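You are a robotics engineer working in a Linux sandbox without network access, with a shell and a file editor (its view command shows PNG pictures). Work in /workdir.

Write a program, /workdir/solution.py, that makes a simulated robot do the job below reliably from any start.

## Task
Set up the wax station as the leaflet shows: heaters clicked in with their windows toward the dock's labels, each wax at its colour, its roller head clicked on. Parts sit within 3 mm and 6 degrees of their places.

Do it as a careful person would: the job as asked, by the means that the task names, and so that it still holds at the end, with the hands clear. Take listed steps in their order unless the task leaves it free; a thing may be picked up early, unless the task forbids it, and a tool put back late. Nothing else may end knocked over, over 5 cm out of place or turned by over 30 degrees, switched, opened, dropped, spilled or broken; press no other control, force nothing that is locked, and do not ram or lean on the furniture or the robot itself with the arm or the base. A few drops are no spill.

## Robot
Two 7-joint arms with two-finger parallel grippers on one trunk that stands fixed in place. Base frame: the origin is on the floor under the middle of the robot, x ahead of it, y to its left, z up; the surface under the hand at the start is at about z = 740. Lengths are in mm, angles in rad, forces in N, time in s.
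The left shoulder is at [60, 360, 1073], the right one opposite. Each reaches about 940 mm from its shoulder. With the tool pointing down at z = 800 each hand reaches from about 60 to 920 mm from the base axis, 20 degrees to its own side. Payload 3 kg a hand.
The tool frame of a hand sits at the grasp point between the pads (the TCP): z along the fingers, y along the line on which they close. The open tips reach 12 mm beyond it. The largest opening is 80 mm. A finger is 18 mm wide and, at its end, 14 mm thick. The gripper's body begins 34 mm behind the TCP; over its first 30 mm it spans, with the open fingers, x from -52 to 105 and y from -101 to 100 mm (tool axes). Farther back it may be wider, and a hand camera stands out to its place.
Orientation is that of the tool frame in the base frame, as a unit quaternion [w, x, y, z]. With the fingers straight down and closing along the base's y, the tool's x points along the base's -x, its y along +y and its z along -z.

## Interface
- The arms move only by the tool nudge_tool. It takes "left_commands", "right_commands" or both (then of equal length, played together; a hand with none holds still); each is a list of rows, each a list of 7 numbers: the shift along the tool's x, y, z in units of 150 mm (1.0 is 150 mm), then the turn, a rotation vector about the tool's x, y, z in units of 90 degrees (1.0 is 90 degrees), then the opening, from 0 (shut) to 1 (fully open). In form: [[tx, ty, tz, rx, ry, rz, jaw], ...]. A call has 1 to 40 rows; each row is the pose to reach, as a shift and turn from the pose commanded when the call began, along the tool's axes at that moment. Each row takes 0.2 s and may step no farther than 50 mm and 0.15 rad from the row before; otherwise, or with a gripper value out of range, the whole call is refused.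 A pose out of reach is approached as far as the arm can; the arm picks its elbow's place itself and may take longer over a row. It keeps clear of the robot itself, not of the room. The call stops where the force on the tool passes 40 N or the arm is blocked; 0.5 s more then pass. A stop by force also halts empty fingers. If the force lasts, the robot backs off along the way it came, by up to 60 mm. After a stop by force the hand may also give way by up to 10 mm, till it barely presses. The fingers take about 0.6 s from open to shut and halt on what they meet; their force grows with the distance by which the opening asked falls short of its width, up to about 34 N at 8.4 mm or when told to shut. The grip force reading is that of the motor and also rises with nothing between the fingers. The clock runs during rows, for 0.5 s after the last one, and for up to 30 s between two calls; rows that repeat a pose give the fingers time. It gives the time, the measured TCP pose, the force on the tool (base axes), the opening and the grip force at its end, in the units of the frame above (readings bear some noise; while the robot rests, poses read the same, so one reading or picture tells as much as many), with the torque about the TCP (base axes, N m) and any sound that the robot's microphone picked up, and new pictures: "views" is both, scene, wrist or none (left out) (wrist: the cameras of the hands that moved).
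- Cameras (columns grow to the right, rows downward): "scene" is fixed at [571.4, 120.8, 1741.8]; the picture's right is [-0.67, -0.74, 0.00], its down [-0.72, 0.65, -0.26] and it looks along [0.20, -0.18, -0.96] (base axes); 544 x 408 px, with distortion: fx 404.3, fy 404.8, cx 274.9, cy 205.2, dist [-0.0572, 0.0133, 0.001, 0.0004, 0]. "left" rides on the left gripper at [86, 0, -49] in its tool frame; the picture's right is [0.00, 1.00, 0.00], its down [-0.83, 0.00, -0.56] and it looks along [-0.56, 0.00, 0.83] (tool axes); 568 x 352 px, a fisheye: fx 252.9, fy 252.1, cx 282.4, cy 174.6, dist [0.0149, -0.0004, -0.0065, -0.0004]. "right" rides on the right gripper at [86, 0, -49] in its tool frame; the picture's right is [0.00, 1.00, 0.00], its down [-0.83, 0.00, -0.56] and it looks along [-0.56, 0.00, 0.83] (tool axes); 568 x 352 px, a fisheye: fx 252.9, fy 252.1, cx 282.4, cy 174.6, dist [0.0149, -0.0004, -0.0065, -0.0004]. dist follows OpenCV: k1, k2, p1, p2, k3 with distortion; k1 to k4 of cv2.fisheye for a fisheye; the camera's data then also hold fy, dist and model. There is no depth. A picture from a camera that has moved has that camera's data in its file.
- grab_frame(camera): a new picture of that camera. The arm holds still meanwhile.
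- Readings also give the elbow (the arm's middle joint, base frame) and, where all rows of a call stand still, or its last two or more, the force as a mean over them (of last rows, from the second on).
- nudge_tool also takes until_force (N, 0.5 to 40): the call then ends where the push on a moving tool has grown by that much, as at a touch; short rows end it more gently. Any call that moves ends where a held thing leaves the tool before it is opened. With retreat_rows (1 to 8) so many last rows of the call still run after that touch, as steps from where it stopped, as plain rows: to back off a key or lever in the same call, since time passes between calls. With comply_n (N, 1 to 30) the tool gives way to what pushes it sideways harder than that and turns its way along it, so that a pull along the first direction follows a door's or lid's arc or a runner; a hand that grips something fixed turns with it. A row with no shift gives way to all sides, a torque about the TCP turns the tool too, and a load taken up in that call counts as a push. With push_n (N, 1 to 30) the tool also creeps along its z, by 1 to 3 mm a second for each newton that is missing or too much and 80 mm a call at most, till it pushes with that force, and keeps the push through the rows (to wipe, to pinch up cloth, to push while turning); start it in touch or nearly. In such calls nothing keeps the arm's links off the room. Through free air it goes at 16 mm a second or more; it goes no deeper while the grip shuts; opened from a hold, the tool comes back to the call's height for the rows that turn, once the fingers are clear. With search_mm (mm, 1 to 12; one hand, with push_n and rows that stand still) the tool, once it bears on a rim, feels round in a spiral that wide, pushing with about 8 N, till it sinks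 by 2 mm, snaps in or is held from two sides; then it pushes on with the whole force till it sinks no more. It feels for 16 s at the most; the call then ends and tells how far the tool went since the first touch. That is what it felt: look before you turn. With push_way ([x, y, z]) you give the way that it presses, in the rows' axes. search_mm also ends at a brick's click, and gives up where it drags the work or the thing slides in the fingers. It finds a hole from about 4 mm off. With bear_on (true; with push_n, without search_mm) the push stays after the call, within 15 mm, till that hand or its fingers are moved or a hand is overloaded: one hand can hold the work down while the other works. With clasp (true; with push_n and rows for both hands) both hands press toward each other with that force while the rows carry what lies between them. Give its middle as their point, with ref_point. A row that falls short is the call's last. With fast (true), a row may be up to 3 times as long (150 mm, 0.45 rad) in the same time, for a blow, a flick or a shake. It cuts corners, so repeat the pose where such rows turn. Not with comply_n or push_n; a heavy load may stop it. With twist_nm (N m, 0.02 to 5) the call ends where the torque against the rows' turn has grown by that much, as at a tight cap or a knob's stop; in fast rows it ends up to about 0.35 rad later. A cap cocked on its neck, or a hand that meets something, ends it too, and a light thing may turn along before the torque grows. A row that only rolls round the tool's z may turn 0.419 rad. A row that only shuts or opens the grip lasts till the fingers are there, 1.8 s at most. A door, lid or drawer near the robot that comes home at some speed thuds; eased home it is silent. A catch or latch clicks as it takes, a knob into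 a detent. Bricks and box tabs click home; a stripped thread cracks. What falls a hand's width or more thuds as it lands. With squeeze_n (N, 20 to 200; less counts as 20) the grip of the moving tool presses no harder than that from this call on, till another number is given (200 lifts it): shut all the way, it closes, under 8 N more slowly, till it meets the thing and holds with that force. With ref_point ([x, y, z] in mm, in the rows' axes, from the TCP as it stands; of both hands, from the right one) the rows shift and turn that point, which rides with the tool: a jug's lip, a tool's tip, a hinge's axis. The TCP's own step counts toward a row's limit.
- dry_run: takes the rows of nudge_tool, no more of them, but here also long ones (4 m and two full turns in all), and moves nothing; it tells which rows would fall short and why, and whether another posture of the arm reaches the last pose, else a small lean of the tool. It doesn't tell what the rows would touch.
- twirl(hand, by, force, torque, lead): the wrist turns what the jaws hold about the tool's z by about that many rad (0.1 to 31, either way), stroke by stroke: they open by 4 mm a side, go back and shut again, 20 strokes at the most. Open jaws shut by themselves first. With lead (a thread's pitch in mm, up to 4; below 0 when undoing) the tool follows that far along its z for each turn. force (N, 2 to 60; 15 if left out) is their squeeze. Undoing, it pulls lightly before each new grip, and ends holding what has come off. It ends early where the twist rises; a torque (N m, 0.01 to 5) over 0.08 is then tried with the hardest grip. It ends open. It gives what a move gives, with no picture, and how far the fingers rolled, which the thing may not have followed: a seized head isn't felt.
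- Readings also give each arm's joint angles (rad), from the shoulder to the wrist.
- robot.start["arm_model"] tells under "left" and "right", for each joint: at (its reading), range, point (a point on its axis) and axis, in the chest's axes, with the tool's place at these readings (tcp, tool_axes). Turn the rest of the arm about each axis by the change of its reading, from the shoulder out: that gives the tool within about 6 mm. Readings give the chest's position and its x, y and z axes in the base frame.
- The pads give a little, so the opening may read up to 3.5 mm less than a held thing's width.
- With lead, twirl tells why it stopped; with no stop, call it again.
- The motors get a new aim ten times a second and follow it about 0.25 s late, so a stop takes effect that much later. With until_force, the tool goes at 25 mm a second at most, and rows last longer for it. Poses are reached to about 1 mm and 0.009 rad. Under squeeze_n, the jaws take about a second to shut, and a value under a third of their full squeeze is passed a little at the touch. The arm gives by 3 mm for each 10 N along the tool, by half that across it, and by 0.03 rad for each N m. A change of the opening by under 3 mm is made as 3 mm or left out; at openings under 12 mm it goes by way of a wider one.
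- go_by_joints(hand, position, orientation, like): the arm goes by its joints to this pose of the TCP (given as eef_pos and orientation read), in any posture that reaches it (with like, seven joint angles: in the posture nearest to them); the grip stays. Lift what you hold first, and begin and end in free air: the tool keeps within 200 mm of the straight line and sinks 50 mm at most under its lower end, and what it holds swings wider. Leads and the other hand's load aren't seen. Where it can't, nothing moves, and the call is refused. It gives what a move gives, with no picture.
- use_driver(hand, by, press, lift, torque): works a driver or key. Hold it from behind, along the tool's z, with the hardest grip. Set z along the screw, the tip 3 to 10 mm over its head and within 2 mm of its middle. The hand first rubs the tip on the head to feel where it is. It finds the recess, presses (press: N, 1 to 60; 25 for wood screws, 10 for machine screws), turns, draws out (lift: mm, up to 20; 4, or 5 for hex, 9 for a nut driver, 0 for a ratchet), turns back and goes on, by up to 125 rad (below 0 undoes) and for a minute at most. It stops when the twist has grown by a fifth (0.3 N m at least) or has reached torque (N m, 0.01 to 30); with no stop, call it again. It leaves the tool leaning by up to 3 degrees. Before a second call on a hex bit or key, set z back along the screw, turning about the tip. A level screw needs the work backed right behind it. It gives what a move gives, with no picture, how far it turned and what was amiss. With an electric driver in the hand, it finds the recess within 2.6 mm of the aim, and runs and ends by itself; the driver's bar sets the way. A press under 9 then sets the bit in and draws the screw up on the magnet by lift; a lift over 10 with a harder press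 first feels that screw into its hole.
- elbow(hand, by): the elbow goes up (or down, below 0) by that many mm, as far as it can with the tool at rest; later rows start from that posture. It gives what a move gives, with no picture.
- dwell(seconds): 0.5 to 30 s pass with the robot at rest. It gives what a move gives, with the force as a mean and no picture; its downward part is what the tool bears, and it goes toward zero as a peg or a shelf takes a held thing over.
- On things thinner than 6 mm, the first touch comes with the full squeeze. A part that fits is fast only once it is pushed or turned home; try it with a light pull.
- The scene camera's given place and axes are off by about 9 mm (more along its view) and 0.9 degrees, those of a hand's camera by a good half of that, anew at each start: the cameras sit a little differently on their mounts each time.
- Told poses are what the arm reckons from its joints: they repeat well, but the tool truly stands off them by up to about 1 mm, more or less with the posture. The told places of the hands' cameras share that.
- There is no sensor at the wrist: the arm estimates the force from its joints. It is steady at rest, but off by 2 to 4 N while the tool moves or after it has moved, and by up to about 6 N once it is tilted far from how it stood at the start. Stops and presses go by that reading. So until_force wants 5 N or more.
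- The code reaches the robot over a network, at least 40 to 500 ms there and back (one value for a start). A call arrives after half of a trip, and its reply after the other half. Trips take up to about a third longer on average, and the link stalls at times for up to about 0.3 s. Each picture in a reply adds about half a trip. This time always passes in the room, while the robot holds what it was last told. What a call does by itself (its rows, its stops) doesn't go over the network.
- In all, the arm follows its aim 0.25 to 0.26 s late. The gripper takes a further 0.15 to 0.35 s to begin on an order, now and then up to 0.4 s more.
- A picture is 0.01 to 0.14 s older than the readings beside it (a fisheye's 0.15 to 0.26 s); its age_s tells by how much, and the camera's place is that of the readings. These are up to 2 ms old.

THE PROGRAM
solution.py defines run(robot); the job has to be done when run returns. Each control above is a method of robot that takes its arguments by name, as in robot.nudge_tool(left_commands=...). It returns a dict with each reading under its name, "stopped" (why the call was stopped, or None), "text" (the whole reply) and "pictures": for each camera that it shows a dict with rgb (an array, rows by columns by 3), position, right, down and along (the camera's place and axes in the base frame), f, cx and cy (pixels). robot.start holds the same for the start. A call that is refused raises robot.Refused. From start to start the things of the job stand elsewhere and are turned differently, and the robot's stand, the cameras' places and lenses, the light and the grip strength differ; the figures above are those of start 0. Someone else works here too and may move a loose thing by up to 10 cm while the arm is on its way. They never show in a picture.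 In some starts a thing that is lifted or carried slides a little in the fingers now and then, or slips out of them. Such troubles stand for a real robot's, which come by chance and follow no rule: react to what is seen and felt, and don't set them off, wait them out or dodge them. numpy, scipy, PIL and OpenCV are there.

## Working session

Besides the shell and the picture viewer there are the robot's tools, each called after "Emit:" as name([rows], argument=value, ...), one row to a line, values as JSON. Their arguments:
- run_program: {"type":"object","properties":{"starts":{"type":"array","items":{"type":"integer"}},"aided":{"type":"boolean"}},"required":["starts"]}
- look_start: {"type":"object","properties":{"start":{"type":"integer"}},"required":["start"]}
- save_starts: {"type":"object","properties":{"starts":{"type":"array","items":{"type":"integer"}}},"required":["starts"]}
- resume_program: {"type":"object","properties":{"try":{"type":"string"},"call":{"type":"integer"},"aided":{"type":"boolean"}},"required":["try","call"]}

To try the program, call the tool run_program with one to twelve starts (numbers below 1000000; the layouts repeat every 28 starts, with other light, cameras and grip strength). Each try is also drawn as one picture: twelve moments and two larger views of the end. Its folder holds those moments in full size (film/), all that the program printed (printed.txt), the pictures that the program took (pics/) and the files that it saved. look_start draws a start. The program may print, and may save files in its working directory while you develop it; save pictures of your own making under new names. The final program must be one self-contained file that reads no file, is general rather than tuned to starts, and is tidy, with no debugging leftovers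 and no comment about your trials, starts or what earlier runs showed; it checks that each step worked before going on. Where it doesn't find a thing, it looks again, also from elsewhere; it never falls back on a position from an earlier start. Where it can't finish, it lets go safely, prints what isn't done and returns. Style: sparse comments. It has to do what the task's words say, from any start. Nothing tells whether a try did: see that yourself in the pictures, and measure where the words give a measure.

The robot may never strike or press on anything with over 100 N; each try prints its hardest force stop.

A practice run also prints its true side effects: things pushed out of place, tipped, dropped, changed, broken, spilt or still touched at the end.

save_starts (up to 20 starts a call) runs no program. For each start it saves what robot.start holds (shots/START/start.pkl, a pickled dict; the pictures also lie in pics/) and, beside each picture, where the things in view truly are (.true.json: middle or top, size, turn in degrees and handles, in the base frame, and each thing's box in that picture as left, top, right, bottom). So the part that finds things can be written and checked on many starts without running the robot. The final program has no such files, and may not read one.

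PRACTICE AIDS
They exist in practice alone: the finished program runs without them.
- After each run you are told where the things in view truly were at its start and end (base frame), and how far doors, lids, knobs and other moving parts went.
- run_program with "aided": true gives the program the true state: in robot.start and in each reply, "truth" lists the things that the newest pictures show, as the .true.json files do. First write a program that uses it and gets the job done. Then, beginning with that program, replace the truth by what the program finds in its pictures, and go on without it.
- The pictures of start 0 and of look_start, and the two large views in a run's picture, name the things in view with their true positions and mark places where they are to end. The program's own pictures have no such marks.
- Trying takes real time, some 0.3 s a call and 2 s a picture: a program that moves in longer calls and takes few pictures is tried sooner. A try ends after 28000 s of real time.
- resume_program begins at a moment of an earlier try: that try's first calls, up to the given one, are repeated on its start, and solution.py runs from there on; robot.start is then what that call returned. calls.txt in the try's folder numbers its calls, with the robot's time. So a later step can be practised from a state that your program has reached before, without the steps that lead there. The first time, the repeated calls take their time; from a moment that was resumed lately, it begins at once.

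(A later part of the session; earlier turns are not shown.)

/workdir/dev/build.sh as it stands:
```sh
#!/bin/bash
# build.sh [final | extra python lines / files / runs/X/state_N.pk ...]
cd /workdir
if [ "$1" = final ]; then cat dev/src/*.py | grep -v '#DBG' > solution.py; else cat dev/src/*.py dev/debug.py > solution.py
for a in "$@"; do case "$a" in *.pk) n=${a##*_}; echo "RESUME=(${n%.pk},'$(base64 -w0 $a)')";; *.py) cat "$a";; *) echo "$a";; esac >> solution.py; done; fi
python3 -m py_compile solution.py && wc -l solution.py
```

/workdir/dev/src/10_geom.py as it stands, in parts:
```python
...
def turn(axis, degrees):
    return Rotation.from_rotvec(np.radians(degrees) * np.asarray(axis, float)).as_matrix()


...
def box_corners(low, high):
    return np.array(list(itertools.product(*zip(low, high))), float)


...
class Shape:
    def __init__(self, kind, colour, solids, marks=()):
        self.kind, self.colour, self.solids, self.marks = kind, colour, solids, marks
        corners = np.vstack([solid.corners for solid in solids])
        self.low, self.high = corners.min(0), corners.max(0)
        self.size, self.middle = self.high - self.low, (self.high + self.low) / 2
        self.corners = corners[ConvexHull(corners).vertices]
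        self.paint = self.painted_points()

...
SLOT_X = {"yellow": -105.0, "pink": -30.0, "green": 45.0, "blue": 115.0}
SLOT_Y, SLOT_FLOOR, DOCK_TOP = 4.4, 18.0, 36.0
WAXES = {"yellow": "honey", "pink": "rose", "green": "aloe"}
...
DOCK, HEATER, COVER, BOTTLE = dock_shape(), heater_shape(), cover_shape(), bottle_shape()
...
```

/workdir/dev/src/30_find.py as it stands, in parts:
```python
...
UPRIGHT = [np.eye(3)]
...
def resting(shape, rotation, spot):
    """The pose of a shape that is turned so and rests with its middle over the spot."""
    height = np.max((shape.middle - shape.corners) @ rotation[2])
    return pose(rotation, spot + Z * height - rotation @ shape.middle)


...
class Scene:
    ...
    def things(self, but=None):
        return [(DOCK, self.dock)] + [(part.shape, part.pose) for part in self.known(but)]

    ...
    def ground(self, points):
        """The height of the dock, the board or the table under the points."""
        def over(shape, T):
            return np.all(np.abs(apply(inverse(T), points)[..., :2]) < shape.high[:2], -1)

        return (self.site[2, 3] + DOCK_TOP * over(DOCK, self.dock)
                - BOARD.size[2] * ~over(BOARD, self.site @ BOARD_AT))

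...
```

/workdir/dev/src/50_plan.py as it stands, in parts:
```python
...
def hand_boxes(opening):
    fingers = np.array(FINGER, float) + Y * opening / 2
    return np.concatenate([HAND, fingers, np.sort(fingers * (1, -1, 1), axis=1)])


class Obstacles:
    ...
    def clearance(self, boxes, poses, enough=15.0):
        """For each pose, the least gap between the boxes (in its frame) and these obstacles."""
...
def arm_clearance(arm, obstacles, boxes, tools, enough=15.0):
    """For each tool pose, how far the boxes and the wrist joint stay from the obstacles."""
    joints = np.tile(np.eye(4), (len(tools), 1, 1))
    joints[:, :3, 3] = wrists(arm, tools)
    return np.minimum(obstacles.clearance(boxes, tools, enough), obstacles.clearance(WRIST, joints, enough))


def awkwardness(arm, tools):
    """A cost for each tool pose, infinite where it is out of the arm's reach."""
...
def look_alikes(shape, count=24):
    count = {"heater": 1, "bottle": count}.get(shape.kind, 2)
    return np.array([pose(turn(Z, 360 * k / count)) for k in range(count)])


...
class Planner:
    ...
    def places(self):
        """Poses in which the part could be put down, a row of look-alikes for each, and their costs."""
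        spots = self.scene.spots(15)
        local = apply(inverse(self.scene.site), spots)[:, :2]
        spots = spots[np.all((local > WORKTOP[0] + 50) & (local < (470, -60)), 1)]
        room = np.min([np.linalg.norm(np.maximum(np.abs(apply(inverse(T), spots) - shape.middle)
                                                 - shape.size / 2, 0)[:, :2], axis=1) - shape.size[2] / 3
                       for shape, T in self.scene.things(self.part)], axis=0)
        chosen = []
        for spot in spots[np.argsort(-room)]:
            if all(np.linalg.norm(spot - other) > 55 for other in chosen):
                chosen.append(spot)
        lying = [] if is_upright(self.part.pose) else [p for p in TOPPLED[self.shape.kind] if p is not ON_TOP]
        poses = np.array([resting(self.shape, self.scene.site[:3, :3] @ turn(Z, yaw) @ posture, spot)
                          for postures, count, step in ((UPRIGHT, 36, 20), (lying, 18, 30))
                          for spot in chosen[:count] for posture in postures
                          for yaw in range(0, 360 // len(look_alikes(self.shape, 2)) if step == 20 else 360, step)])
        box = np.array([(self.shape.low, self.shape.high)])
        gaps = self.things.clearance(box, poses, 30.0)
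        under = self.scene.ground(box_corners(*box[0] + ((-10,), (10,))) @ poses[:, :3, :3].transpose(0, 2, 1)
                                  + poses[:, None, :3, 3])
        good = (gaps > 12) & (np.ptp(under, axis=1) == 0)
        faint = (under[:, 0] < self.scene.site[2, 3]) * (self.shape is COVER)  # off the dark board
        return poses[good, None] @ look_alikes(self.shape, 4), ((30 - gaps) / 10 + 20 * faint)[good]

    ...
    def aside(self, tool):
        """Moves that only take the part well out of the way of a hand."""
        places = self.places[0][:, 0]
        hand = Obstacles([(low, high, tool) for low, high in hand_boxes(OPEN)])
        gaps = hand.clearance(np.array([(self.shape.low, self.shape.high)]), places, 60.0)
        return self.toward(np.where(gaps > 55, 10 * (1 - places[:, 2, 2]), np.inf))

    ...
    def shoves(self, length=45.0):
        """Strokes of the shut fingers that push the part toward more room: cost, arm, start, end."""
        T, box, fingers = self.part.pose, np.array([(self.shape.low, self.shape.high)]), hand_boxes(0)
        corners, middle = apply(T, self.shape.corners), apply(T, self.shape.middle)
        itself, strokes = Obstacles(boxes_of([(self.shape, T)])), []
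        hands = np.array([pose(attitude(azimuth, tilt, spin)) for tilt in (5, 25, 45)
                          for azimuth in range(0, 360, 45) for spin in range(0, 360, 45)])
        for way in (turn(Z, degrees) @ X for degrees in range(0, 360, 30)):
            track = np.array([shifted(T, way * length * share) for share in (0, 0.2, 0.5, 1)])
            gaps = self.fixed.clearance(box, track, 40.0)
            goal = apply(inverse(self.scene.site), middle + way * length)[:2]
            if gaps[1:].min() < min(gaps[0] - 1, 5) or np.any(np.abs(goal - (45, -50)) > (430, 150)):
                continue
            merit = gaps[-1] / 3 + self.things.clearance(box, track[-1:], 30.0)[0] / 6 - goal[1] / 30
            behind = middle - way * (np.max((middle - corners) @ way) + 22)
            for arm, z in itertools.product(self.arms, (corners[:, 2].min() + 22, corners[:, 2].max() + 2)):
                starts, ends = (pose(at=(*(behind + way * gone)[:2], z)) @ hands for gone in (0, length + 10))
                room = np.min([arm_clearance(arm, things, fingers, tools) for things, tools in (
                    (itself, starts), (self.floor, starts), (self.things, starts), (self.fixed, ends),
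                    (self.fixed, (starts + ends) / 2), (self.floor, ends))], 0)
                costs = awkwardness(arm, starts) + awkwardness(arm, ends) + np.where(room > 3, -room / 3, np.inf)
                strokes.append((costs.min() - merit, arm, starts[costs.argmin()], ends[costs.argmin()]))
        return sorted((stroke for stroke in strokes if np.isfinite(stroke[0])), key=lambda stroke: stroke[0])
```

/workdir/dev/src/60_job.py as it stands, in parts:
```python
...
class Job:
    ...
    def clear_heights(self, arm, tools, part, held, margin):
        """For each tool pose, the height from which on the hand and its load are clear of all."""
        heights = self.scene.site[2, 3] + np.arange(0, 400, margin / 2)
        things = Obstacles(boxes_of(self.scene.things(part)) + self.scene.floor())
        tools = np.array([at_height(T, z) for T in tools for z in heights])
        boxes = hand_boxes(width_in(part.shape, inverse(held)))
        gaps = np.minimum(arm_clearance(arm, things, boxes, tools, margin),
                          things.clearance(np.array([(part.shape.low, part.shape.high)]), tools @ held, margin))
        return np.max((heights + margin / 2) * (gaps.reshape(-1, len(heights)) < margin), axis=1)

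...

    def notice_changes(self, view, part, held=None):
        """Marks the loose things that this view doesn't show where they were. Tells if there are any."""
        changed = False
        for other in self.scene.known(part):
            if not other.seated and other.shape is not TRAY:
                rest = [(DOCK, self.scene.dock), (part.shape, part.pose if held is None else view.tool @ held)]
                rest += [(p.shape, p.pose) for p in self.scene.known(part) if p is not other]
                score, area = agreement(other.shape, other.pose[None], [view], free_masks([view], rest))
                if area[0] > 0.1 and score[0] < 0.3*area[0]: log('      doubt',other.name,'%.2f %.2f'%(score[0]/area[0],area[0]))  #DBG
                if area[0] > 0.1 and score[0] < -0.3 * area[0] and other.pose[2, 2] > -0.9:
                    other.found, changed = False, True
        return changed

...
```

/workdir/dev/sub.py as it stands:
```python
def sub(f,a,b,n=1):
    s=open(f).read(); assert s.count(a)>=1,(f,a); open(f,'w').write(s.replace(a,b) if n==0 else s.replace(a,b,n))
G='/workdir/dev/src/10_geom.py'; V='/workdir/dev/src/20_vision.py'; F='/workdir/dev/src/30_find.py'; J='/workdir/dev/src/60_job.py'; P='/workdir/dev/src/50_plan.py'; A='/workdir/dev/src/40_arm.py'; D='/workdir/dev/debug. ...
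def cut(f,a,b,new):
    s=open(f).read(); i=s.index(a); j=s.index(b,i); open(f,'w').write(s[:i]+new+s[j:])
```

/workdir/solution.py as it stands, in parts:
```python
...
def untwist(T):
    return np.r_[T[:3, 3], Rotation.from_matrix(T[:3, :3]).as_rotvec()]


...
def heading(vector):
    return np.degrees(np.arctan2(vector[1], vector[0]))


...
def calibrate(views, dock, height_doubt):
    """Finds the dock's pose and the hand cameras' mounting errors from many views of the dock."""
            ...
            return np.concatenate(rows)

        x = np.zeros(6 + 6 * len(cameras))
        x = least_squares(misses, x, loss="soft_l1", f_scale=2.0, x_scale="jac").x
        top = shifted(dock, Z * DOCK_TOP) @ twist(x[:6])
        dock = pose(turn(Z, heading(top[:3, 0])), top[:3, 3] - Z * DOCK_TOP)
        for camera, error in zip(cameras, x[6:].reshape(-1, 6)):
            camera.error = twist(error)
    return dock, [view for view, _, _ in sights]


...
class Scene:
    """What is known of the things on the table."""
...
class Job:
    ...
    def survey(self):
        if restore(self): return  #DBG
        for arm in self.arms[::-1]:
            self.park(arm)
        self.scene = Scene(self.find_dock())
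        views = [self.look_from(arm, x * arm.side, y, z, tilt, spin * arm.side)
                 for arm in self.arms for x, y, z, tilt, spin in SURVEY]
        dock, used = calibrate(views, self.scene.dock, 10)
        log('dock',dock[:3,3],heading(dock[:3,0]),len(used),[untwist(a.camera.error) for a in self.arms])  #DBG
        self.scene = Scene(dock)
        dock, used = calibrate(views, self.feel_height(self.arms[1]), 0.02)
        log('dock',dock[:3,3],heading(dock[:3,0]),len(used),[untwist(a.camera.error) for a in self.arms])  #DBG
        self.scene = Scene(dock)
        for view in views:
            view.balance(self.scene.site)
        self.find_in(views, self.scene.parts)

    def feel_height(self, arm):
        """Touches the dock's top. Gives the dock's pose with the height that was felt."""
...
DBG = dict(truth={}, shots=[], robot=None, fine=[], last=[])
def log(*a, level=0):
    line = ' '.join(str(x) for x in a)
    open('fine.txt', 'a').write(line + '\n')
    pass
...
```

```bash
cd /workdir; cat > /tmp/e.py <<'EOF'
exec(open('dev/sub.py').read())
sub(V,"    return dock, [view for view, _, _ in sights]","    return dock")
sub(J,"""        dock, used = calibrate(views, self.scene.dock, 10)
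        log('dock',dock[:3,3],heading(dock[:3,0]),len(used),[untwist(a.camera.error) for a in self.arms])  #DBG
        self.scene = Scene(dock)
        dock, used = calibrate(views, self.feel_height(self.arms[1]), 0.02)
        log('dock',dock[:3,3],heading(dock[:3,0]),len(used),[untwist(a.camera.error) for a in self.arms])  #DBG
        self.scene = Scene(dock)
""","""        self.scene = Scene(calibrate(views, self.scene.dock, 10))
        self.scene = Scene(calibrate(views, self.feel_height(self.arms[1]), 0.02))
        log('dock',self.scene.dock[:3,3],heading(self.scene.dock[:3,0]),[untwist(a.camera.error) for a in self.arms])  #DBG
""")
EOF
python3 /tmp/e.py; grep -n "calibrate(" dev/*.py | head; dev/build.sh final; python3 - <<'EOF'
import ast,re,collections
src=open('/workdir/solution.py').read()
t=ast.parse(src)
words=collections.Counter(re.findall(r'[A-Za-z_]\w*',src))
defs=set()
for n in ast.walk(t):
    if isinstance(n,(ast.FunctionDef,ast.ClassDef)): defs.add(n.name)
    if isinstance(n,ast.Name) and isinstance(n.ctx,ast.Store): defs.add(n.id)
    if isinstance(n,ast.Attribute) and isinstance(n.ctx,ast.Store): defs.add(n.attr)
    if isinstance(n,ast.arg): defs.add(n.arg)
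print('once:',[d for d in defs if words[d]==1])
# unused locals/args
for f in ast.walk(t):
    if isinstance(f,ast.FunctionDef):
        st={n.id for n in ast.walk(f) if isinstance(n,ast.Name) and isinstance(n.ctx,ast.Store)}|{a.arg for a in f.args.args}
        ld={n.id for n in ast.walk(f) if isinstance(n,ast.Name) and isinstance(n.ctx,ast.Load)}
        u=st-ld-{'_','self'}
        if u: print(f.name,u)
# attributes stored but never loaded
S={n.attr for n in ast.walk(t) if isinstance(n,ast.Attribute) and isinstance(n.ctx,ast.Store)}
L={n.attr for n in ast.walk(t) if isinstance(n,ast.Attribute) and isinstance(n.ctx,ast.Load)}
print('attrs',S-L)
for i,l in enumerate(src.split('\n'),1):
    if len(l)>110: print(i,len(l),l.strip()[:80])
import builtins
glob={n.name for n in t.body if isinstance(n,(ast.FunctionDef,ast.ClassDef))}
allst={n.id for n in ast.walk(t) if isinstance(n,ast.Name) and isinstance(n.ctx,ast.Store)}|defs|{a.asname or a.name for n in ast.walk(t) if isinstance(n,(ast.Import,ast.ImportFrom)) for a in n.names}|{h.name for h in ast.walk(t) if isinstance(h,ast.ExceptHandler)}
print('undefined',{n.id for n in ast.walk(t) if isinstance(n,ast.Name) and isinstance(n.ctx,ast.Load)}-allst-set(dir(builtins)))
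print(collections.Counter(min(len(l),120)//5*5 for l in src.split('\n') if len(l)>95))
EOF
```

```text
dev/ba.py:41:    calibrate([V[i] for i in L],true_pose([t for t in TR if 'dock' in t['name']][0]))
dev/col.py:33:    S,cams,V,TR=load(run); calibrate([V[i] for i in [1,2,3,4,5,6,7,8,21,22,23,24,25,26,27,28]],true_pose([t for t in TR if 'dock' in t['name']][0]))
dev/e3.py:17:    D,_=calibrate(V,D); print(D[:3,3],untwist(cam.error))
dev/m3.py:6:    D2,used=calibrate([V[i] for i in [1,2,3,4,5,6,7,8,21,22,23,24,25,26,27,28]],D)
dev/m4.py:6:    calibrate([V[i] for i in L],D)
dev/m5.py:4:calibrate([V[i] for i in [3,4,6,9,10,11,12,14,15]],true_pose([t for t in TR if 'dock' in t['name']][0]))
dev/m5.py:10:calibrate([V[i] for i in [3,4,6,9,10,11,12,14,15]],true_pose([t for t in TR if 'dock' in t['name']][0]))
dev/t_find.py:12:        d,_=calibrate(V,d,0.02)
1908 solution.py
once: ['SLOT_FLOOR', 'run']
attrs set()
1274 116 for yaw in range(0, 360 // len(look_alikes(self.shape, 2)) if step == 20 else 36
1367 113 costs = awkwardness(arm, starts) + awkwardness(arm, ends) + np.where(room > 3, -
1425 112 things.clearance(np.array([(part.shape.low, part.shape.high)]), tools @ held, ma
1561 111 rest = [(DOCK, self.scene.dock), (part.shape, part.pose if held is None else vie
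undefined set()
Counter({100: 52, 95: 46, 105: 23, 110: 6, 115: 1})
```

```bash
cd /workdir; cat > /tmp/e.py <<'EOF'
exec(open('dev/sub.py').read())
sub(G,"SLOT_Y, SLOT_FLOOR, DOCK_TOP = 4.4, 18.0, 36.0","SLOT_Y, DOCK_TOP = 4.4, 36.0")
sub(P,"""        poses = np.array([resting(self.shape, self.scene.site[:3, :3] @ turn(Z, yaw) @ posture, spot)
                          for postures, count, step in ((UPRIGHT, 36, 20), (lying, 18, 30))
                          for spot in chosen[:count] for posture in postures
                          for yaw in range(0, 360 // len(look_alikes(self.shape, 2)) if step == 20 else 360, step)])
""","""        period = 360 // len(look_alikes(self.shape, 2))
        poses = np.array([resting(self.shape, self.scene.site[:3, :3] @ turn(Z, yaw) @ posture, spot)
                          for postures, count, yaws in ((UPRIGHT, 36, range(0, period, 20)),
                                                        (lying, 18, range(0, 360, 30)))
                          for spot in chosen[:count] for posture in postures for yaw in yaws])
""")
sub(P,"""                costs = awkwardness(arm, starts) + awkwardness(arm, ends) + np.where(room > 3, -room / 3, np.inf)
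""","""                costs = awkwardness(arm, starts) + awkwardness(arm, ends)
                costs += np.where(room > 3, -room / 3, np.inf)
""")
sub(J,"""        gaps = np.minimum(arm_clearance(arm, things, boxes, tools, margin),
                          things.clearance(np.array([(part.shape.low, part.shape.high)]), tools @ held, margin))
""","""        gaps = np.minimum(arm_clearance(arm, things, boxes, tools, margin),
                          things.clearance(part.shape.box, tools @ held, margin))
""")
sub(G,"""        self.size, self.middle = self.high - self.low, (self.high + self.low) / 2
""","""        self.size, self.middle = self.high - self.low, (self.high + self.low) / 2
        self.box = np.array([(self.low, self.high)])
""")
sub(P,"""        box = np.array([(self.shape.low, self.shape.high)])
        gaps = self.things.clearance(box, poses, 30.0)
        under = self.scene.ground(box_corners(*box[0] + ((-10,), (10,))) @ poses[:, :3, :3].transpose(0, 2, 1)
                                  + poses[:, None, :3, 3])
""","""        gaps = self.things.clearance(self.shape.box, poses, 30.0)
        around = box_corners(self.shape.low - 10, self.shape.high + 10)
        under = self.scene.ground(around @ poses[:, :3, :3].transpose(0, 2, 1) + poses[:, None, :3, 3])
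""")
sub(P,"gaps = hand.clearance(np.array([(self.shape.low, self.shape.high)]), places, 60.0)","gaps = hand.clearance(self.shape.box, places, 60.0)")
sub(P,"T, box, fingers = self.part.pose, np.array([(self.shape.low, self.shape.high)]), hand_boxes(0)","T, box, fingers = self.part.pose, self.shape.box, hand_boxes(0)")
sub(J,"def notice_changes(self, view, part, held=None):","def notice_changes(self, view, part):")
sub(J,"""                rest = [(DOCK, self.scene.dock), (part.shape, part.pose if held is None else view.tool @ held)]
""","""                rest = [(DOCK, self.scene.dock), (part.shape, part.pose)]
""")
EOF
python3 /tmp/e.py; grep -n "notice_changes" dev/src/*; sed -i 's/d,_=calibrate(V,d,0.02)/d=calibrate(V,d,0.02)/' dev/t_find.py; dev/build.sh; (cd dev; OMP_NUM_THREADS=1 timeout 300 python3 t_top.py 0 2 2>&1 | tail -12)
```

```text
dev/src/60_job.py:193:    def notice_changes(self, view, part):
dev/src/60_job.py:232:        if self.notice_changes(view, part) or not part.found or degrees_between(before, part.pose) > 90:
2014 solution.py
0 L23 head post 2 [-24. -96.] r(cover)4 l12 l3 r0 7s
1 L13 head post 1 [-57. -90.] l(cover)3 l21 l3 l0 7s
```

Emit:
run_program(starts=[365,366,367,369,370,372,373,374,376,377,378,380])

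```text
start 365: the program ran to its end; ended at 898 s after 494 calls; force stops 0; side effects: none; picture: runs/026_start365/film.png
truly, at the start (base frame, mm): wax heater dock middle [842.0, 72.0, 766.0], turned -90.0 degrees; honey wax cartridge middle [720.0, -224.0, 806.0], turned -120.0 degrees; clear roller cover middle [722.0, 182.0, 772.0], turned -86.0 degrees; rose wax cartridge middle [842.0, -190.0, 806.0], turned -86.0 degrees; clear roller cover middle [706.0, 119.0, 772.0], turned 178.0 degrees; aloe wax cartridge middle [654.0, -246.0, 806.0], turned -26.0 degrees; clear roller cover middle [753.0, -5.0, 772.0], turned -106.0 degrees; after wax oil bottle middle [657.0, -88.0, 804.0], turned -90.0 degrees; roll-on heater middle [662.0, 327.0, 798.0], turned -82.0 degrees; yellow roller head middle [642.0, 112.0, 762.0], turned -85.0 degrees; roll-on heater middle [752.0, 315.0, 798.0], turned -95.0 degrees; pink roller head middle [642.0, 22.0, 762.0], turned -98.0 degrees; roll-on heater middle [842.0, 327.0, 798.0], turned -87.0 degrees; green roller head middle [642.0, 202.0, 762.0], turned -90.0 degrees; wax station board middle [757.0, 72.0, 744.0], turned -90.0 degrees; scrap tray middle [885.0, -325.0, 752.0], turned -90.0 degrees
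truly, at the end (base frame, mm): wax heater dock middle [842.0, 72.0, 766.0], turned -90.0 degrees; honey wax cartridge middle [846.0, 177.0, 832.0], turned -90.0 degrees; clear roller cover middle [846.0, 103.0, 890.0], turned -90.0 degrees; rose wax cartridge middle [846.0, 103.0, 832.0], turned -90.0 degrees; clear roller cover middle [847.0, 177.0, 890.0], turned 90.0 degrees; aloe wax cartridge middle [847.0, 27.0, 832.0], turned 90.0 degrees; clear roller cover middle [847.0, 27.0, 890.0], turned -90.0 degrees; after wax oil bottle middle [847.0, -43.0, 822.0], turned -90.0 degrees; roll-on heater middle [847.0, 27.0, 816.0], turned -90.0 degrees; yellow roller head middle [846.0, 177.0, 896.0], turned -90.0 degrees; roll-on heater middle [847.0, 177.0, 816.0], turned -90.0 degrees; pink roller head middle [846.0, 103.0, 896.0], turned -90.0 degrees; roll-on heater middle [847.0, 102.0, 816.0], turned -90.0 degrees; green roller head middle [847.0, 27.0, 896.0], turned -90.0 degrees; scrap tray middle [885.0, -325.0, 752.0], turned -90.0 degrees

start 366: the program ran to its end; ended at 878 s after 431 calls; force stops 0; side effects: none; picture: runs/026_start366/film.png
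truly, at the start (base frame, mm): wax heater dock middle [855.0, -3.0, 766.0], turned -89.0 degrees; honey wax cartridge middle [741.0, -281.0, 806.0], turned 91.0 degrees; clear roller cover middle [733.0, 105.0, 772.0], turned -85.0 degrees; rose wax cartridge middle [861.0, -265.0, 806.0], turned -85.0 degrees; clear roller cover middle [738.0, -31.0, 772.0], turned -149.0 degrees; aloe wax cartridge middle [667.0, -283.0, 806.0], turned 35.0 degrees; clear roller cover middle [753.0, -103.0, 772.0], turned -96.0 degrees; after wax oil bottle middle [674.0, -166.0, 804.0], turned -89.0 degrees; roll-on heater middle [670.0, 249.0, 798.0], turned -81.0 degrees; yellow roller head middle [654.0, 33.0, 762.0], turned -84.0 degrees; roll-on heater middle [760.0, 238.0, 798.0], turned -94.0 degrees; pink roller head middle [656.0, -57.0, 762.0], turned -97.0 degrees; roll-on heater middle [850.0, 252.0, 798.0], turned -86.0 degrees; green roller head middle [653.0, 123.0, 762.0], turned -89.0 degrees
truly, at the end (base frame, mm): wax heater dock middle [855.0, -3.0, 766.0], turned -89.0 degrees; honey wax cartridge middle [859.0, 102.0, 832.0], turned -89.0 degrees; clear roller cover middle [859.0, 103.0, 890.0], turned -89.0 degrees; rose wax cartridge middle [860.0, 27.0, 832.0], turned -89.0 degrees; clear roller cover middle [861.0, 28.0, 890.0], turned -89.0 degrees; aloe wax cartridge middle [861.0, -48.0, 832.0], turned -90.0 degrees; clear roller cover middle [862.0, -48.0, 890.0], turned -89.0 degrees; after wax oil bottle middle [862.0, -118.0, 822.0], turned 91.0 degrees; roll-on heater middle [861.0, -48.0, 816.0], turned -89.0 degrees; yellow roller head middle [859.0, 102.0, 896.0], turned -88.0 degrees; roll-on heater middle [858.0, 102.0, 816.0],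 turned -89.0 degrees; pink roller head middle [860.0, 27.0, 896.0], turned -90.0 degrees; roll-on heater middle [860.0, 27.0, 816.0], turned -89.0 degrees; green roller head middle [861.0, -48.0, 896.0], turned -88.0 degrees; scrap tray middle [885.0, -425.0, 752.0], turned -90.0 degrees

start 367: the program did not end by itself; ended at 100 s after 43 calls; force stops 0; side effects: none; picture: runs/026_start367/film.png
truly, at the start (base frame, mm): wax heater dock middle [853.0, 18.0, 766.0], turned -92.0 degrees; honey wax cartridge middle [775.0, -288.0, 806.0], turned -102.0 degrees; clear roller cover middle [736.0, 131.0, 772.0], turned -88.0 degrees; rose wax cartridge middle [846.0, -244.0, 806.0], turned -88.0 degrees; clear roller cover middle [756.0, 57.0, 772.0], turned 118.0 degrees; aloe wax cartridge middle [616.0, -368.0, 752.0], turned -29.0 degrees; clear roller cover middle [739.0, -41.0, 772.0], turned -179.0 degrees; after wax oil bottle middle [664.0, -137.0, 804.0], turned -92.0 degrees; roll-on heater middle [680.0, 277.0, 798.0], turned -84.0 degrees; yellow roller head middle [654.0, 63.0, 762.0], turned -87.0 degrees; roll-on heater middle [770.0, 263.0, 798.0], turned -97.0 degrees; pink roller head middle [652.0, -27.0, 762.0], turned -100.0 degrees; roll-on heater middle [860.0, 272.0, 798.0], turned -89.0 degrees; green roller head middle [657.0, 153.0, 762.0], turned -92.0 degrees; scrap tray middle [885.0, -375.0, 752.0], turned -90.0 degrees; wax station board middle [768.0, 20.0, 744.0], turned -92.0 degrees
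truly, at the end (base frame, mm): wax heater dock middle [853.0, 18.0, 766.0], turned -92.0 degrees; honey wax cartridge middle [775.0, -288.0, 806.0], turned -102.0 degrees; clear roller cover middle [736.0, 131.0, 772.0], turned -88.0 degrees; rose wax cartridge middle [846.0, -244.0, 806.0], turned -88.0 degrees; clear roller cover middle [756.0, 57.0, 772.0], turned 118.0 degrees; aloe wax cartridge middle [616.0, -368.0, 752.0], turned -29.0 degrees; clear roller cover middle [739.0, -41.0, 772.0], turned -179.0 degrees; after wax oil bottle middle [664.0, -137.0, 804.0], turned -92.0 degrees; roll-on heater middle [680.0, 277.0, 798.0], turned -84.0 degrees; yellow roller head middle [654.0, 63.0, 762.0], turned -87.0 degrees; roll-on heater middle [770.0, 263.0, 798.0], turned -97.0 degrees; pink roller head middle [652.0, -27.0, 762.0], turned -100.0 degrees; roll-on heater middle [860.0, 272.0, 798.0], turned -89.0 degrees; green roller head middle [657.0, 153.0, 762.0], turned -92.0 degrees; wax station board middle [768.0, 20.0, 744.0], turned -92.0 degrees; wax station leaflet middle [1116.0, -22.0, 873.0], turned -100.0 degrees

start 369: the program ran to its end; ended at 1112 s after 589 calls; force stops 0; side effects: none; picture: runs/026_start369/film.png
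truly, at the start (base frame, mm): wax heater dock middle [855.0, -30.0, 766.0], turned -90.0 degrees; honey wax cartridge middle [774.0, -323.0, 806.0], turned -41.0 degrees; clear roller cover middle [735.0, 80.0, 772.0], turned -86.0 degrees; rose wax cartridge middle [855.0, -292.0, 806.0], turned -86.0 degrees; clear roller cover middle [735.0, -20.0, 772.0], turned -93.0 degrees; aloe wax cartridge middle [675.0, -280.0, 806.0], turned -81.0 degrees; clear roller cover middle [733.0, -104.0, 772.0], turned 64.0 degrees; after wax oil bottle middle [670.0, -190.0, 804.0], turned -90.0 degrees; roll-on heater middle [675.0, 225.0, 798.0], turned -82.0 degrees; yellow roller head middle [655.0, 10.0, 762.0], turned -85.0 degrees; roll-on heater middle [765.0, 213.0, 798.0], turned -95.0 degrees; pink roller head middle [655.0, -80.0, 762.0], turned -98.0 degrees; roll-on heater middle [855.0, 225.0, 798.0], turned -87.0 degrees; green roller head middle [655.0, 100.0, 762.0], turned -90.0 degrees; wax station board middle [770.0, -30.0, 744.0], turned -90.0 degrees; scrap tray middle [885.0, -425.0, 752.0], turned -90.0 degrees
truly, at the end (base frame, mm): wax heater dock middle [855.0, -30.0, 766.0], turned -90.0 degrees; honey wax cartridge middle [860.0, 76.0, 832.0], turned -90.0 degrees; clear roller cover middle [860.0, 76.0, 890.0], turned -90.0 degrees; rose wax cartridge middle [860.0, 0.0, 832.0], turned -90.0 degrees; clear roller cover middle [859.0, -74.0, 890.0], turned 90.0 degrees; aloe wax cartridge middle [860.0, -75.0, 832.0], turned -90.0 degrees; clear roller cover middle [860.0, 0.0, 890.0], turned 90.0 degrees; after wax oil bottle middle [860.0, -145.0, 822.0], turned 90.0 degrees; roll-on heater middle [860.0, -75.0, 816.0], turned -90.0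 degrees; yellow roller head middle [860.0, 76.0, 896.0], turned -91.0 degrees; roll-on heater middle [860.0, 75.0, 816.0], turned -90.0 degrees; pink roller head middle [860.0, 0.0, 896.0], turned -90.0 degrees; roll-on heater middle [860.0, 0.0, 816.0], turned -90.0 degrees; green roller head middle [860.0, -75.0, 896.0], turned -90.0 degrees; scrap tray middle [885.0, -425.0, 752.0], turned -90.0 degrees

start 370: the program ran to its end; ended at 951 s after 452 calls; force stops 0; side effects: none; picture: runs/026_start370/film.png
truly, at the start (base frame, mm): wax heater dock middle [855.0, -30.0, 766.0], turned -90.0 degrees; honey wax cartridge middle [768.0, -325.0, 806.0], turned 80.0 degrees; clear roller cover middle [735.0, 80.0, 772.0], turned -86.0 degrees; rose wax cartridge middle [855.0, -292.0, 806.0], turned -86.0 degrees; clear roller cover middle [735.0, -20.0, 772.0], turned -93.0 degrees; aloe wax cartridge middle [694.0, -332.0, 806.0], turned 12.0 degrees; clear roller cover middle [717.0, -94.0, 772.0], turned 52.0 degrees; after wax oil bottle middle [670.0, -190.0, 804.0], turned -90.0 degrees; roll-on heater middle [675.0, 225.0, 798.0], turned -82.0 degrees; yellow roller head middle [655.0, 10.0, 762.0], turned -85.0 degrees; roll-on heater middle [765.0, 213.0, 798.0], turned -95.0 degrees; pink roller head middle [655.0, -80.0, 762.0], turned -98.0 degrees; roll-on heater middle [855.0, 225.0, 798.0], turned -87.0 degrees; green roller head middle [655.0, 100.0, 762.0], turned -90.0 degrees; wax station board middle [770.0, -30.0, 744.0], turned -90.0 degrees
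truly, at the end (base frame, mm): wax heater dock middle [855.0, -30.0, 766.0], turned -90.0 degrees; honey wax cartridge middle [860.0, 76.0, 832.0], turned -90.0 degrees; clear roller cover middle [861.0, 76.0, 890.0], turned -90.0 degrees; rose wax cartridge middle [860.0, 0.0, 832.0], turned -90.0 degrees; clear roller cover middle [859.0, 1.0, 890.0], turned -90.0 degrees; aloe wax cartridge middle [860.0, -75.0, 832.0], turned 90.0 degrees; clear roller cover middle [860.0, -75.0, 890.0], turned 90.0 degrees; after wax oil bottle middle [859.0, -145.0, 822.0], turned 90.0 degrees; roll-on heater middle [860.0, -75.0, 816.0], turned -89.0 degrees; yellow roller head middle [860.0, 76.0, 896.0], turned -90.0 degrees; roll-on heater middle [860.0, 75.0, 816.0], turned -90.0 degrees; pink roller head middle [860.0, 0.0, 896.0], turned -90.0 degrees; roll-on heater middle [860.0, 0.0, 816.0], turned -90.0 degrees; green roller head middle [860.0, -75.0, 896.0], turned -90.0 degrees; scrap tray middle [885.0, -425.0, 752.0], turned -90.0 degrees

start 372: the program ran to its end; ended at 1083 s after 507 calls; force stops 0; side effects: none; picture: runs/026_start372/film.png
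truly, at the start (base frame, mm): wax heater dock middle [855.0, 20.0, 766.0], turned -90.0 degrees; honey wax cartridge middle [779.0, -287.0, 806.0], turned 113.0 degrees; clear roller cover middle [735.0, 130.0, 772.0], turned -86.0 degrees; rose wax cartridge middle [855.0, -242.0, 806.0], turned -86.0 degrees; clear roller cover middle [755.0, 23.0, 772.0], turned 15.0 degrees; aloe wax cartridge middle [651.0, -289.0, 806.0], turned 6.0 degrees; clear roller cover middle [730.0, -31.0, 772.0], turned -173.0 degrees; after wax oil bottle middle [670.0, -140.0, 804.0], turned -90.0 degrees; roll-on heater middle [675.0, 275.0, 798.0], turned -82.0 degrees; yellow roller head middle [655.0, 60.0, 762.0], turned -85.0 degrees; roll-on heater middle [765.0, 263.0, 798.0], turned -95.0 degrees; pink roller head middle [655.0, -30.0, 762.0], turned -98.0 degrees; roll-on heater middle [855.0, 275.0, 798.0], turned -87.0 degrees; green roller head middle [655.0, 150.0, 762.0], turned -90.0 degrees
truly, at the end (base frame, mm): wax heater dock middle [855.0, 20.0, 766.0], turned -90.0 degrees; honey wax cartridge middle [860.0, 125.0, 832.0], turned 90.0 degrees; clear roller cover middle [859.0, 125.0, 890.0], turned -90.0 degrees; rose wax cartridge middle [860.0, 50.0, 832.0], turned -90.0 degrees; clear roller cover middle [859.0, -26.0, 890.0], turned -90.0 degrees; aloe wax cartridge middle [860.0, -25.0, 832.0], turned -90.0 degrees; clear roller cover middle [860.0, 51.0, 890.0], turned -90.0 degrees; after wax oil bottle middle [860.0, -94.0, 822.0], turned 90.0 degrees; roll-on heater middle [860.0, -25.0, 816.0], turned -90.0 degrees; yellow roller head middle [860.0, 125.0, 896.0], turned -90.0 degrees; roll-on heater middle [860.0, 125.0, 816.0], turned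 -90.0 degrees; pink roller head middle [860.0, 50.0, 896.0], turned -90.0 degrees; roll-on heater middle [860.0, 50.0, 816.0], turned -90.0 degrees; green roller head middle [860.0, -25.0, 896.0], turned -90.0 degrees; scrap tray middle [885.0, -375.0, 752.0], turned -90.0 degrees

start 373: the program ran to its end; ended at 1043 s after 518 calls; force stops 0; side effects: none; picture: runs/026_start373/film.png
truly, at the start (base frame, mm): wax heater dock middle [855.0, -30.0, 766.0], turned -90.0 degrees; honey wax cartridge middle [765.0, -280.0, 806.0], turned -96.0 degrees; clear roller cover middle [735.0, 80.0, 772.0], turned -86.0 degrees; rose wax cartridge middle [855.0, -292.0, 806.0], turned -86.0 degrees; clear roller cover middle [743.0, 13.0, 772.0], turned -14.0 degrees; aloe wax cartridge middle [691.0, -324.0, 806.0], turned 30.0 degrees; clear roller cover middle [735.0, -120.0, 772.0], turned -83.0 degrees; after wax oil bottle middle [670.0, -190.0, 804.0], turned -90.0 degrees; roll-on heater middle [675.0, 225.0, 798.0], turned -82.0 degrees; yellow roller head middle [655.0, 10.0, 762.0], turned -85.0 degrees; roll-on heater middle [765.0, 213.0, 798.0], turned -95.0 degrees; pink roller head middle [655.0, -80.0, 762.0], turned -98.0 degrees; roll-on heater middle [855.0, 225.0, 798.0], turned -87.0 degrees; green roller head middle [655.0, 100.0, 762.0], turned -90.0 degrees; wax station board middle [770.0, -30.0, 744.0], turned -90.0 degrees
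truly, at the end (base frame, mm): wax heater dock middle [855.0, -30.0, 766.0], turned -90.0 degrees; honey wax cartridge middle [860.0, 75.0, 832.0], turned -91.0 degrees; clear roller cover middle [861.0, 1.0, 890.0], turned -90.0 degrees; rose wax cartridge middle [860.0, 1.0, 832.0], turned -90.0 degrees; clear roller cover middle [860.0, -75.0, 890.0], turned -90.0 degrees; aloe wax cartridge middle [860.0, -75.0, 832.0], turned 90.0 degrees; clear roller cover middle [860.0, 75.0, 890.0], turned -91.0 degrees; after wax oil bottle middle [861.0, -145.0, 822.0], turned 90.0 degrees; roll-on heater middle [860.0, -75.0, 816.0], turned -90.0 degrees; yellow roller head middle [860.0, 75.0, 896.0], turned -91.0 degrees; roll-on heater middle [860.0, 75.0, 816.0], turned -90.0 degrees; pink roller head middle [861.0, 1.0, 896.0], turned -90.0 degrees; roll-on heater middle [860.0, 0.0, 816.0], turned -90.0 degrees; green roller head middle [860.0, -75.0, 896.0], turned -89.0 degrees; scrap tray middle [885.0, -425.0, 752.0], turned -90.0 degrees

start 374: the program ran to its end; ended at 861 s after 471 calls; force stops 1, the hardest at 40 N; side effects: none; picture: runs/026_start374/film.png
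truly, at the start (base frame, mm): wax heater dock middle [855.0, 20.0, 766.0], turned -90.0 degrees; honey wax cartridge middle [711.0, -291.0, 806.0], turned 178.0 degrees; clear roller cover middle [735.0, 130.0, 772.0], turned -86.0 degrees; rose wax cartridge middle [855.0, -242.0, 806.0], turned -86.0 degrees; clear roller cover middle [735.0, 30.0, 772.0], turned -93.0 degrees; aloe wax cartridge middle [675.0, -230.0, 806.0], turned -81.0 degrees; clear roller cover middle [735.0, -70.0, 772.0], turned -83.0 degrees; after wax oil bottle middle [670.0, -140.0, 804.0], turned -90.0 degrees; roll-on heater middle [675.0, 275.0, 798.0], turned -82.0 degrees; yellow roller head middle [655.0, 60.0, 762.0], turned -85.0 degrees; roll-on heater middle [765.0, 263.0, 798.0], turned -95.0 degrees; pink roller head middle [655.0, -30.0, 762.0], turned -98.0 degrees; roll-on heater middle [855.0, 275.0, 798.0], turned -87.0 degrees; green roller head middle [655.0, 150.0, 762.0], turned -90.0 degrees; wax station board middle [770.0, 20.0, 744.0], turned -90.0 degrees
truly, at the end (base frame, mm): wax heater dock middle [855.0, 20.0, 766.0], turned -90.0 degrees; honey wax cartridge middle [860.0, 125.0, 832.0], turned -90.0 degrees; clear roller cover middle [860.0, 51.0, 890.0], turned -90.0 degrees; rose wax cartridge middle [860.0, 50.0, 832.0], turned -90.0 degrees; clear roller cover middle [861.0, 125.0, 890.0], turned -90.0 degrees; aloe wax cartridge middle [860.0, -25.0, 832.0], turned -90.0 degrees; clear roller cover middle [859.0, -24.0, 890.0], turned -90.0 degrees; after wax oil bottle middle [860.0, -95.0, 822.0], turned -90.0 degrees; roll-on heater middle [860.0, -25.0, 816.0], turned -90.0 degrees; yellow roller head middle [860.0, 125.0, 896.0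], turned -89.0 degrees; roll-on heater middle [860.0, 125.0, 816.0], turned -90.0 degrees; pink roller head middle [860.0, 50.0, 896.0], turned -90.0 degrees; roll-on heater middle [860.0, 50.0, 816.0], turned -90.0 degrees; green roller head middle [860.0, -25.0, 896.0], turned -90.0 degrees; scrap tray middle [885.0, -375.0, 752.0], turned -90.0 degrees

start 376: the program ran to its end; ended at 876 s after 443 calls; force stops 0; side effects: none; picture: runs/026_start376/film.png
truly, at the start (base frame, mm): wax heater dock middle [855.0, 20.0, 766.0], turned -90.0 degrees; honey wax cartridge middle [659.0, -291.0, 806.0], turned 57.0 degrees; clear roller cover middle [735.0, 130.0, 772.0], turned -86.0 degrees; rose wax cartridge middle [855.0, -242.0, 806.0], turned -86.0 degrees; clear roller cover middle [735.0, 30.0, 772.0], turned -93.0 degrees; aloe wax cartridge middle [755.0, -287.0, 806.0], turned -11.0 degrees; clear roller cover middle [710.0, -74.0, 772.0], turned -95.0 degrees; after wax oil bottle middle [670.0, -140.0, 804.0], turned -90.0 degrees; roll-on heater middle [675.0, 275.0, 798.0], turned -82.0 degrees; yellow roller head middle [655.0, 60.0, 762.0], turned -85.0 degrees; roll-on heater middle [765.0, 263.0, 798.0], turned -95.0 degrees; pink roller head middle [655.0, -30.0, 762.0], turned -98.0 degrees; roll-on heater middle [855.0, 275.0, 798.0], turned -87.0 degrees; green roller head middle [655.0, 150.0, 762.0], turned -90.0 degrees; wax station board middle [770.0, 20.0, 744.0], turned -90.0 degrees; scrap tray middle [885.0, -375.0, 752.0], turned -90.0 degrees
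truly, at the end (base frame, mm): wax heater dock middle [855.0, 20.0, 766.0], turned -90.0 degrees; honey wax cartridge middle [860.0, 125.0, 832.0], turned 90.0 degrees; clear roller cover middle [861.0, 50.0, 890.0], turned -90.0 degrees; rose wax cartridge middle [860.0, 50.0, 832.0], turned -90.0 degrees; clear roller cover middle [861.0, 125.0, 890.0], turned -90.0 degrees; aloe wax cartridge middle [860.0, -25.0, 832.0], turned 90.0 degrees; clear roller cover middle [859.0, -25.0, 890.0], turned -90.0 degrees; after wax oil bottle middle [860.0, -95.0, 822.0], turned 90.0 degrees; roll-on heater middle [860.0, -25.0, 816.0], turned -90.0 degrees; yellow roller head middle [860.0, 125.0, 896.0], turned -91.0 degrees; roll-on heater middle [860.0, 125.0, 816.0], turned -90.0 degrees; pink roller head middle [860.0, 50.0, 896.0], turned -90.0 degrees; roll-on heater middle [860.0, 50.0, 816.0], turned -90.0 degrees; green roller head middle [859.0, -25.0, 896.0], turned -90.0 degrees; scrap tray middle [885.0, -375.0, 752.0], turned -90.0 degrees

start 377: the program ran to its end; ended at 898 s after 415 calls; force stops 0; side effects: none; picture: runs/026_start377/film.png
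truly, at the start (base frame, mm): wax heater dock middle [845.0, 21.0, 766.0], turned -90.0 degrees; honey wax cartridge middle [773.0, -254.0, 806.0], turned -12.0 degrees; clear roller cover middle [725.0, 131.0, 772.0], turned -86.0 degrees; rose wax cartridge middle [844.0, -241.0, 806.0], turned -86.0 degrees; clear roller cover middle [703.0, 7.0, 772.0], turned -116.0 degrees; aloe wax cartridge middle [674.0, -239.0, 806.0], turned -32.0 degrees; clear roller cover middle [740.0, -68.0, 772.0], turned 38.0 degrees; after wax oil bottle middle [660.0, -138.0, 804.0], turned -90.0 degrees; roll-on heater middle [666.0, 277.0, 798.0], turned -82.0 degrees; yellow roller head middle [645.0, 62.0, 762.0], turned -85.0 degrees; roll-on heater middle [756.0, 264.0, 798.0], turned -95.0 degrees; pink roller head middle [645.0, -28.0, 762.0], turned -98.0 degrees; roll-on heater middle [846.0, 276.0, 798.0], turned -87.0 degrees; green roller head middle [646.0, 152.0, 762.0], turned -90.0 degrees; wax station board middle [760.0, 21.0, 744.0], turned -90.0 degrees
truly, at the end (base frame, mm): wax heater dock middle [845.0, 21.0, 766.0], turned -90.0 degrees; honey wax cartridge middle [850.0, 126.0, 832.0], turned -91.0 degrees; clear roller cover middle [850.0, 126.0, 890.0], turned -91.0 degrees; rose wax cartridge middle [850.0, 51.0, 832.0], turned -91.0 degrees; clear roller cover middle [850.0, 52.0, 890.0], turned -90.0 degrees; aloe wax cartridge middle [850.0, -24.0, 832.0], turned 90.0 degrees; clear roller cover middle [850.0, -24.0, 890.0], turned 90.0 degrees; after wax oil bottle middle [850.0, -93.0, 822.0], turned 90.0 degrees; roll-on heater middle [850.0, -24.0, 816.0], turned -90.0 degrees; yellow roller head middle [850.0, 126.0, 896.0], turned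 -91.0 degrees; roll-on heater middle [851.0, 126.0, 816.0], turned -91.0 degrees; pink roller head middle [850.0, 51.0, 896.0], turned -91.0 degrees; roll-on heater middle [850.0, 51.0, 816.0], turned -90.0 degrees; green roller head middle [850.0, -24.0, 896.0], turned -89.0 degrees; scrap tray middle [885.0, -375.0, 752.0], turned -90.0 degrees

start 378: the program ran to its end; ended at 932 s after 490 calls; force stops 0; side effects: none; picture: runs/026_start378/film.png
truly, at the start (base frame, mm): wax heater dock middle [855.0, 20.0, 766.0], turned -90.0 degrees; honey wax cartridge middle [772.0, -276.0, 806.0], turned -24.0 degrees; clear roller cover middle [735.0, 130.0, 772.0], turned -86.0 degrees; rose wax cartridge middle [855.0, -242.0, 806.0], turned -86.0 degrees; clear roller cover middle [735.0, 30.0, 772.0], turned -93.0 degrees; aloe wax cartridge middle [692.0, -296.0, 806.0], turned 139.0 degrees; clear roller cover middle [735.0, -70.0, 772.0], turned -83.0 degrees; after wax oil bottle middle [670.0, -140.0, 804.0], turned -90.0 degrees; roll-on heater middle [675.0, 275.0, 798.0], turned -82.0 degrees; yellow roller head middle [655.0, 60.0, 762.0], turned -85.0 degrees; roll-on heater middle [765.0, 263.0, 798.0], turned -95.0 degrees; pink roller head middle [655.0, -30.0, 762.0], turned -98.0 degrees; roll-on heater middle [855.0, 275.0, 798.0], turned -87.0 degrees; green roller head middle [655.0, 150.0, 762.0], turned -90.0 degrees; wax station board middle [770.0, 20.0, 744.0], turned -90.0 degrees
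truly, at the end (base frame, mm): wax heater dock middle [855.0, 20.0, 766.0], turned -90.0 degrees; honey wax cartridge middle [860.0, 125.0, 832.0], turned -90.0 degrees; clear roller cover middle [860.0, 50.0, 890.0], turned -90.0 degrees; rose wax cartridge middle [860.0, 50.0, 832.0], turned -90.0 degrees; clear roller cover middle [861.0, 126.0, 890.0], turned -90.0 degrees; aloe wax cartridge middle [860.0, -25.0, 832.0], turned -91.0 degrees; clear roller cover middle [860.0, -25.0, 890.0], turned -90.0 degrees; after wax oil bottle middle [860.0, -94.0, 822.0], turned -90.0 degrees; roll-on heater middle [860.0, -25.0, 816.0], turned -91.0 degrees; yellow roller head middle [860.0, 125.0, 896.0], turned -90.0 degrees; roll-on heater middle [861.0, 125.0, 816.0], turned -90.0 degrees; pink roller head middle [860.0, 50.0, 896.0], turned -90.0 degrees; roll-on heater middle [860.0, 50.0, 816.0], turned -90.0 degrees; green roller head middle [860.0, -25.0, 896.0], turned -90.0 degrees; scrap tray middle [885.0, -375.0, 752.0], turned -90.0 degrees

start 380: the program ran to its end; ended at 917 s after 451 calls; force stops 0; side effects: none; picture: runs/026_start380/film.png
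truly, at the start (base frame, mm): wax heater dock middle [855.0, 20.0, 766.0], turned -90.0 degrees; honey wax cartridge middle [765.0, -267.0, 806.0], turned -87.0 degrees; clear roller cover middle [735.0, 130.0, 772.0], turned -86.0 degrees; rose wax cartridge middle [855.0, -242.0, 806.0], turned -86.0 degrees; clear roller cover middle [735.0, 30.0, 772.0], turned -93.0 degrees; aloe wax cartridge middle [696.0, -233.0, 806.0], turned 115.0 degrees; clear roller cover middle [735.0, -70.0, 772.0], turned -83.0 degrees; after wax oil bottle middle [670.0, -140.0, 804.0], turned -90.0 degrees; roll-on heater middle [675.0, 275.0, 798.0], turned -82.0 degrees; yellow roller head middle [655.0, 60.0, 762.0], turned -85.0 degrees; roll-on heater middle [765.0, 263.0, 798.0], turned -95.0 degrees; pink roller head middle [655.0, -30.0, 762.0], turned -98.0 degrees; roll-on heater middle [855.0, 275.0, 798.0], turned -87.0 degrees; green roller head middle [655.0, 150.0, 762.0], turned -90.0 degrees; scrap tray middle [885.0, -375.0, 752.0], turned -90.0 degrees
truly, at the end (base frame, mm): wax heater dock middle [855.0, 20.0, 766.0], turned -90.0 degrees; honey wax cartridge middle [860.0, 125.0, 832.0], turned -90.0 degrees; clear roller cover middle [860.0, 50.0, 890.0], turned -90.0 degrees; rose wax cartridge middle [860.0, 50.0, 832.0], turned -90.0 degrees; clear roller cover middle [860.0, 125.0, 890.0], turned -90.0 degrees; aloe wax cartridge middle [860.0, -25.0, 832.0], turned 90.0 degrees; clear roller cover middle [860.0, -26.0, 890.0], turned -90.0 degrees; after wax oil bottle middle [860.0, -95.0, 822.0], turned -90.0 degrees; roll-on heater middle [860.0, -25.0, 816.0], turned -90.0 degrees; yellow roller head middle [860.0, 125.0, 896.0], turned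 -90.0 degrees; roll-on heater middle [860.0, 125.0, 816.0], turned -90.0 degrees; pink roller head middle [860.0, 50.0, 896.0], turned -90.0 degrees; roll-on heater middle [860.0, 50.0, 816.0], turned -90.0 degrees; green roller head middle [860.0, -25.0, 896.0], turned -89.0 degrees; scrap tray middle [885.0, -375.0, 752.0], turned -90.0 degrees
```

```bash
cd /workdir; ls -la runs/026_start367 | head -20; cat runs/026_start367/printed.txt | tail -20; tail -n 6 runs/026_start367/calls.txt | cut -c1-250; tail -n 12 runs/026_start367/fine.txt | cut -c1-250; free -m; dmesg 2>/dev/null | tail -5
```

```text
total 11608
drwxr-xr-x  4 agent agent     4096 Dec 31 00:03 .
drwxr-xr-x 78 agent agent     4096 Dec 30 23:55 ..
-rw-r--r--  1 agent agent      893 Jan  1  1970 calls.txt
drwxr-xr-x  2 agent agent     4096 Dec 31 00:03 film
-rw-r--r--  1 agent agent  1542007 Jan  1  1970 film.png
-rw-r--r--  1 agent agent     4814 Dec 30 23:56 fine.txt
drwxr-xr-x  2 agent agent     4096 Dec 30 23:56 pics
-rw-r--r--  1 agent agent        0 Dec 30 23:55 printed.txt
-rw-r--r--  1 agent agent 10208431 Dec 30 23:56 shots.pk
-rw-r--r--  1 agent agent    99006 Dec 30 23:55 solution.py
38 82.3 s nudge_tool
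39 90.0 s nudge_tool
40 92.7 s nudge_tool
41 95.3 s nudge_tool
42 98.3 s nudge_tool
43 100.2 s nudge_tool
    r 7 {'until_force': 8} jaw 20 -> [826.4 -61.2 808.1] off [-0.2  1.1  0.3] 0.2 F [-0.2  0.2 -0.9] op 20.2 q [ 0.5  1.1 -0.3  1.3 -0.6  0.2 -2.1] 90.0  
    r 16 {'until_force': 8} jaw 20 -> [826.5 -61.2 798.9] off [-0.1  1.1 21.1] 0.3 F [0.4 0.7 0.3] op 20.2 q [ 0.5  1.1 -0.3  1.3 -0.6  0.2 -2.1] 92.7 stopped in row 8 (right hand): the force on the tool changed by as much as was asked; the commanded
    r 8 {'push_n': 5, 'push_way': [-0.6459878206429205, 0.0007438385870266132, 0.7633473536242635], 'comply_n': 3} jaw 20 -> [826.7 -61.3 798.9] off [ 0.2 -0.1  0. ] 0.0 F [-1.1 -0.3  5. ] op 20.2 q [ 0.5  1.1 -0.3  1.3 -0.6  0.1 -2.1] 95.3  
    r 10 {} jaw 20 -> [826.9 -61.4 975.8] off [ 0.2 -0.1 -3.1] 0.5 F [-0.1  1.3 -0.8] op 20.2 q [ 0.4  0.7 -0.1  1.4 -0.6  0.4 -2.2] 98.3  
    r 1 {} jaw 20 -> [827.1 -61.8 979.1] off [ 0.4 -0.5  0.2] 0.1 F [ 0.2  0.8 -0.7] op 20.2 q [ 0.5  0.7 -0.1  1.4 -0.6  0.4 -2.2] 100.2  
dock [853.4  17.  747.9] -91.53786471901537 [array([ 0.7, -2.7,  4.2, -0. ,  0. , -0. ]), array([-1.8,  2.7,  2.5, -0. , -0. ,  0. ])]
search scrap tray 0.51 at [ 885.1 -375.2  751.9] yaw 90 tilt 0
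  oriented [0. 0.] at [ 885.1 -375.2  751.9] yaw 90 tilt 0
search honey wax 0.78 at [ 775.1 -289.3  805.9] yaw 78 tilt 0
  oriented [0. 0.] at [ 775.1 -289.3  805.9] yaw 78 tilt 0
search rose wax 0.79 at [ 845.9 -245.2  805.9] yaw 92 tilt 0
  oriented [0. 0.] at [ 845.9 -245.2  805.9] yaw 92 tilt 0
               total        used        free      shared  buff/cache   available
Mem:            3984         354        3436          13         427        3630
Swap:              0           0           0
```

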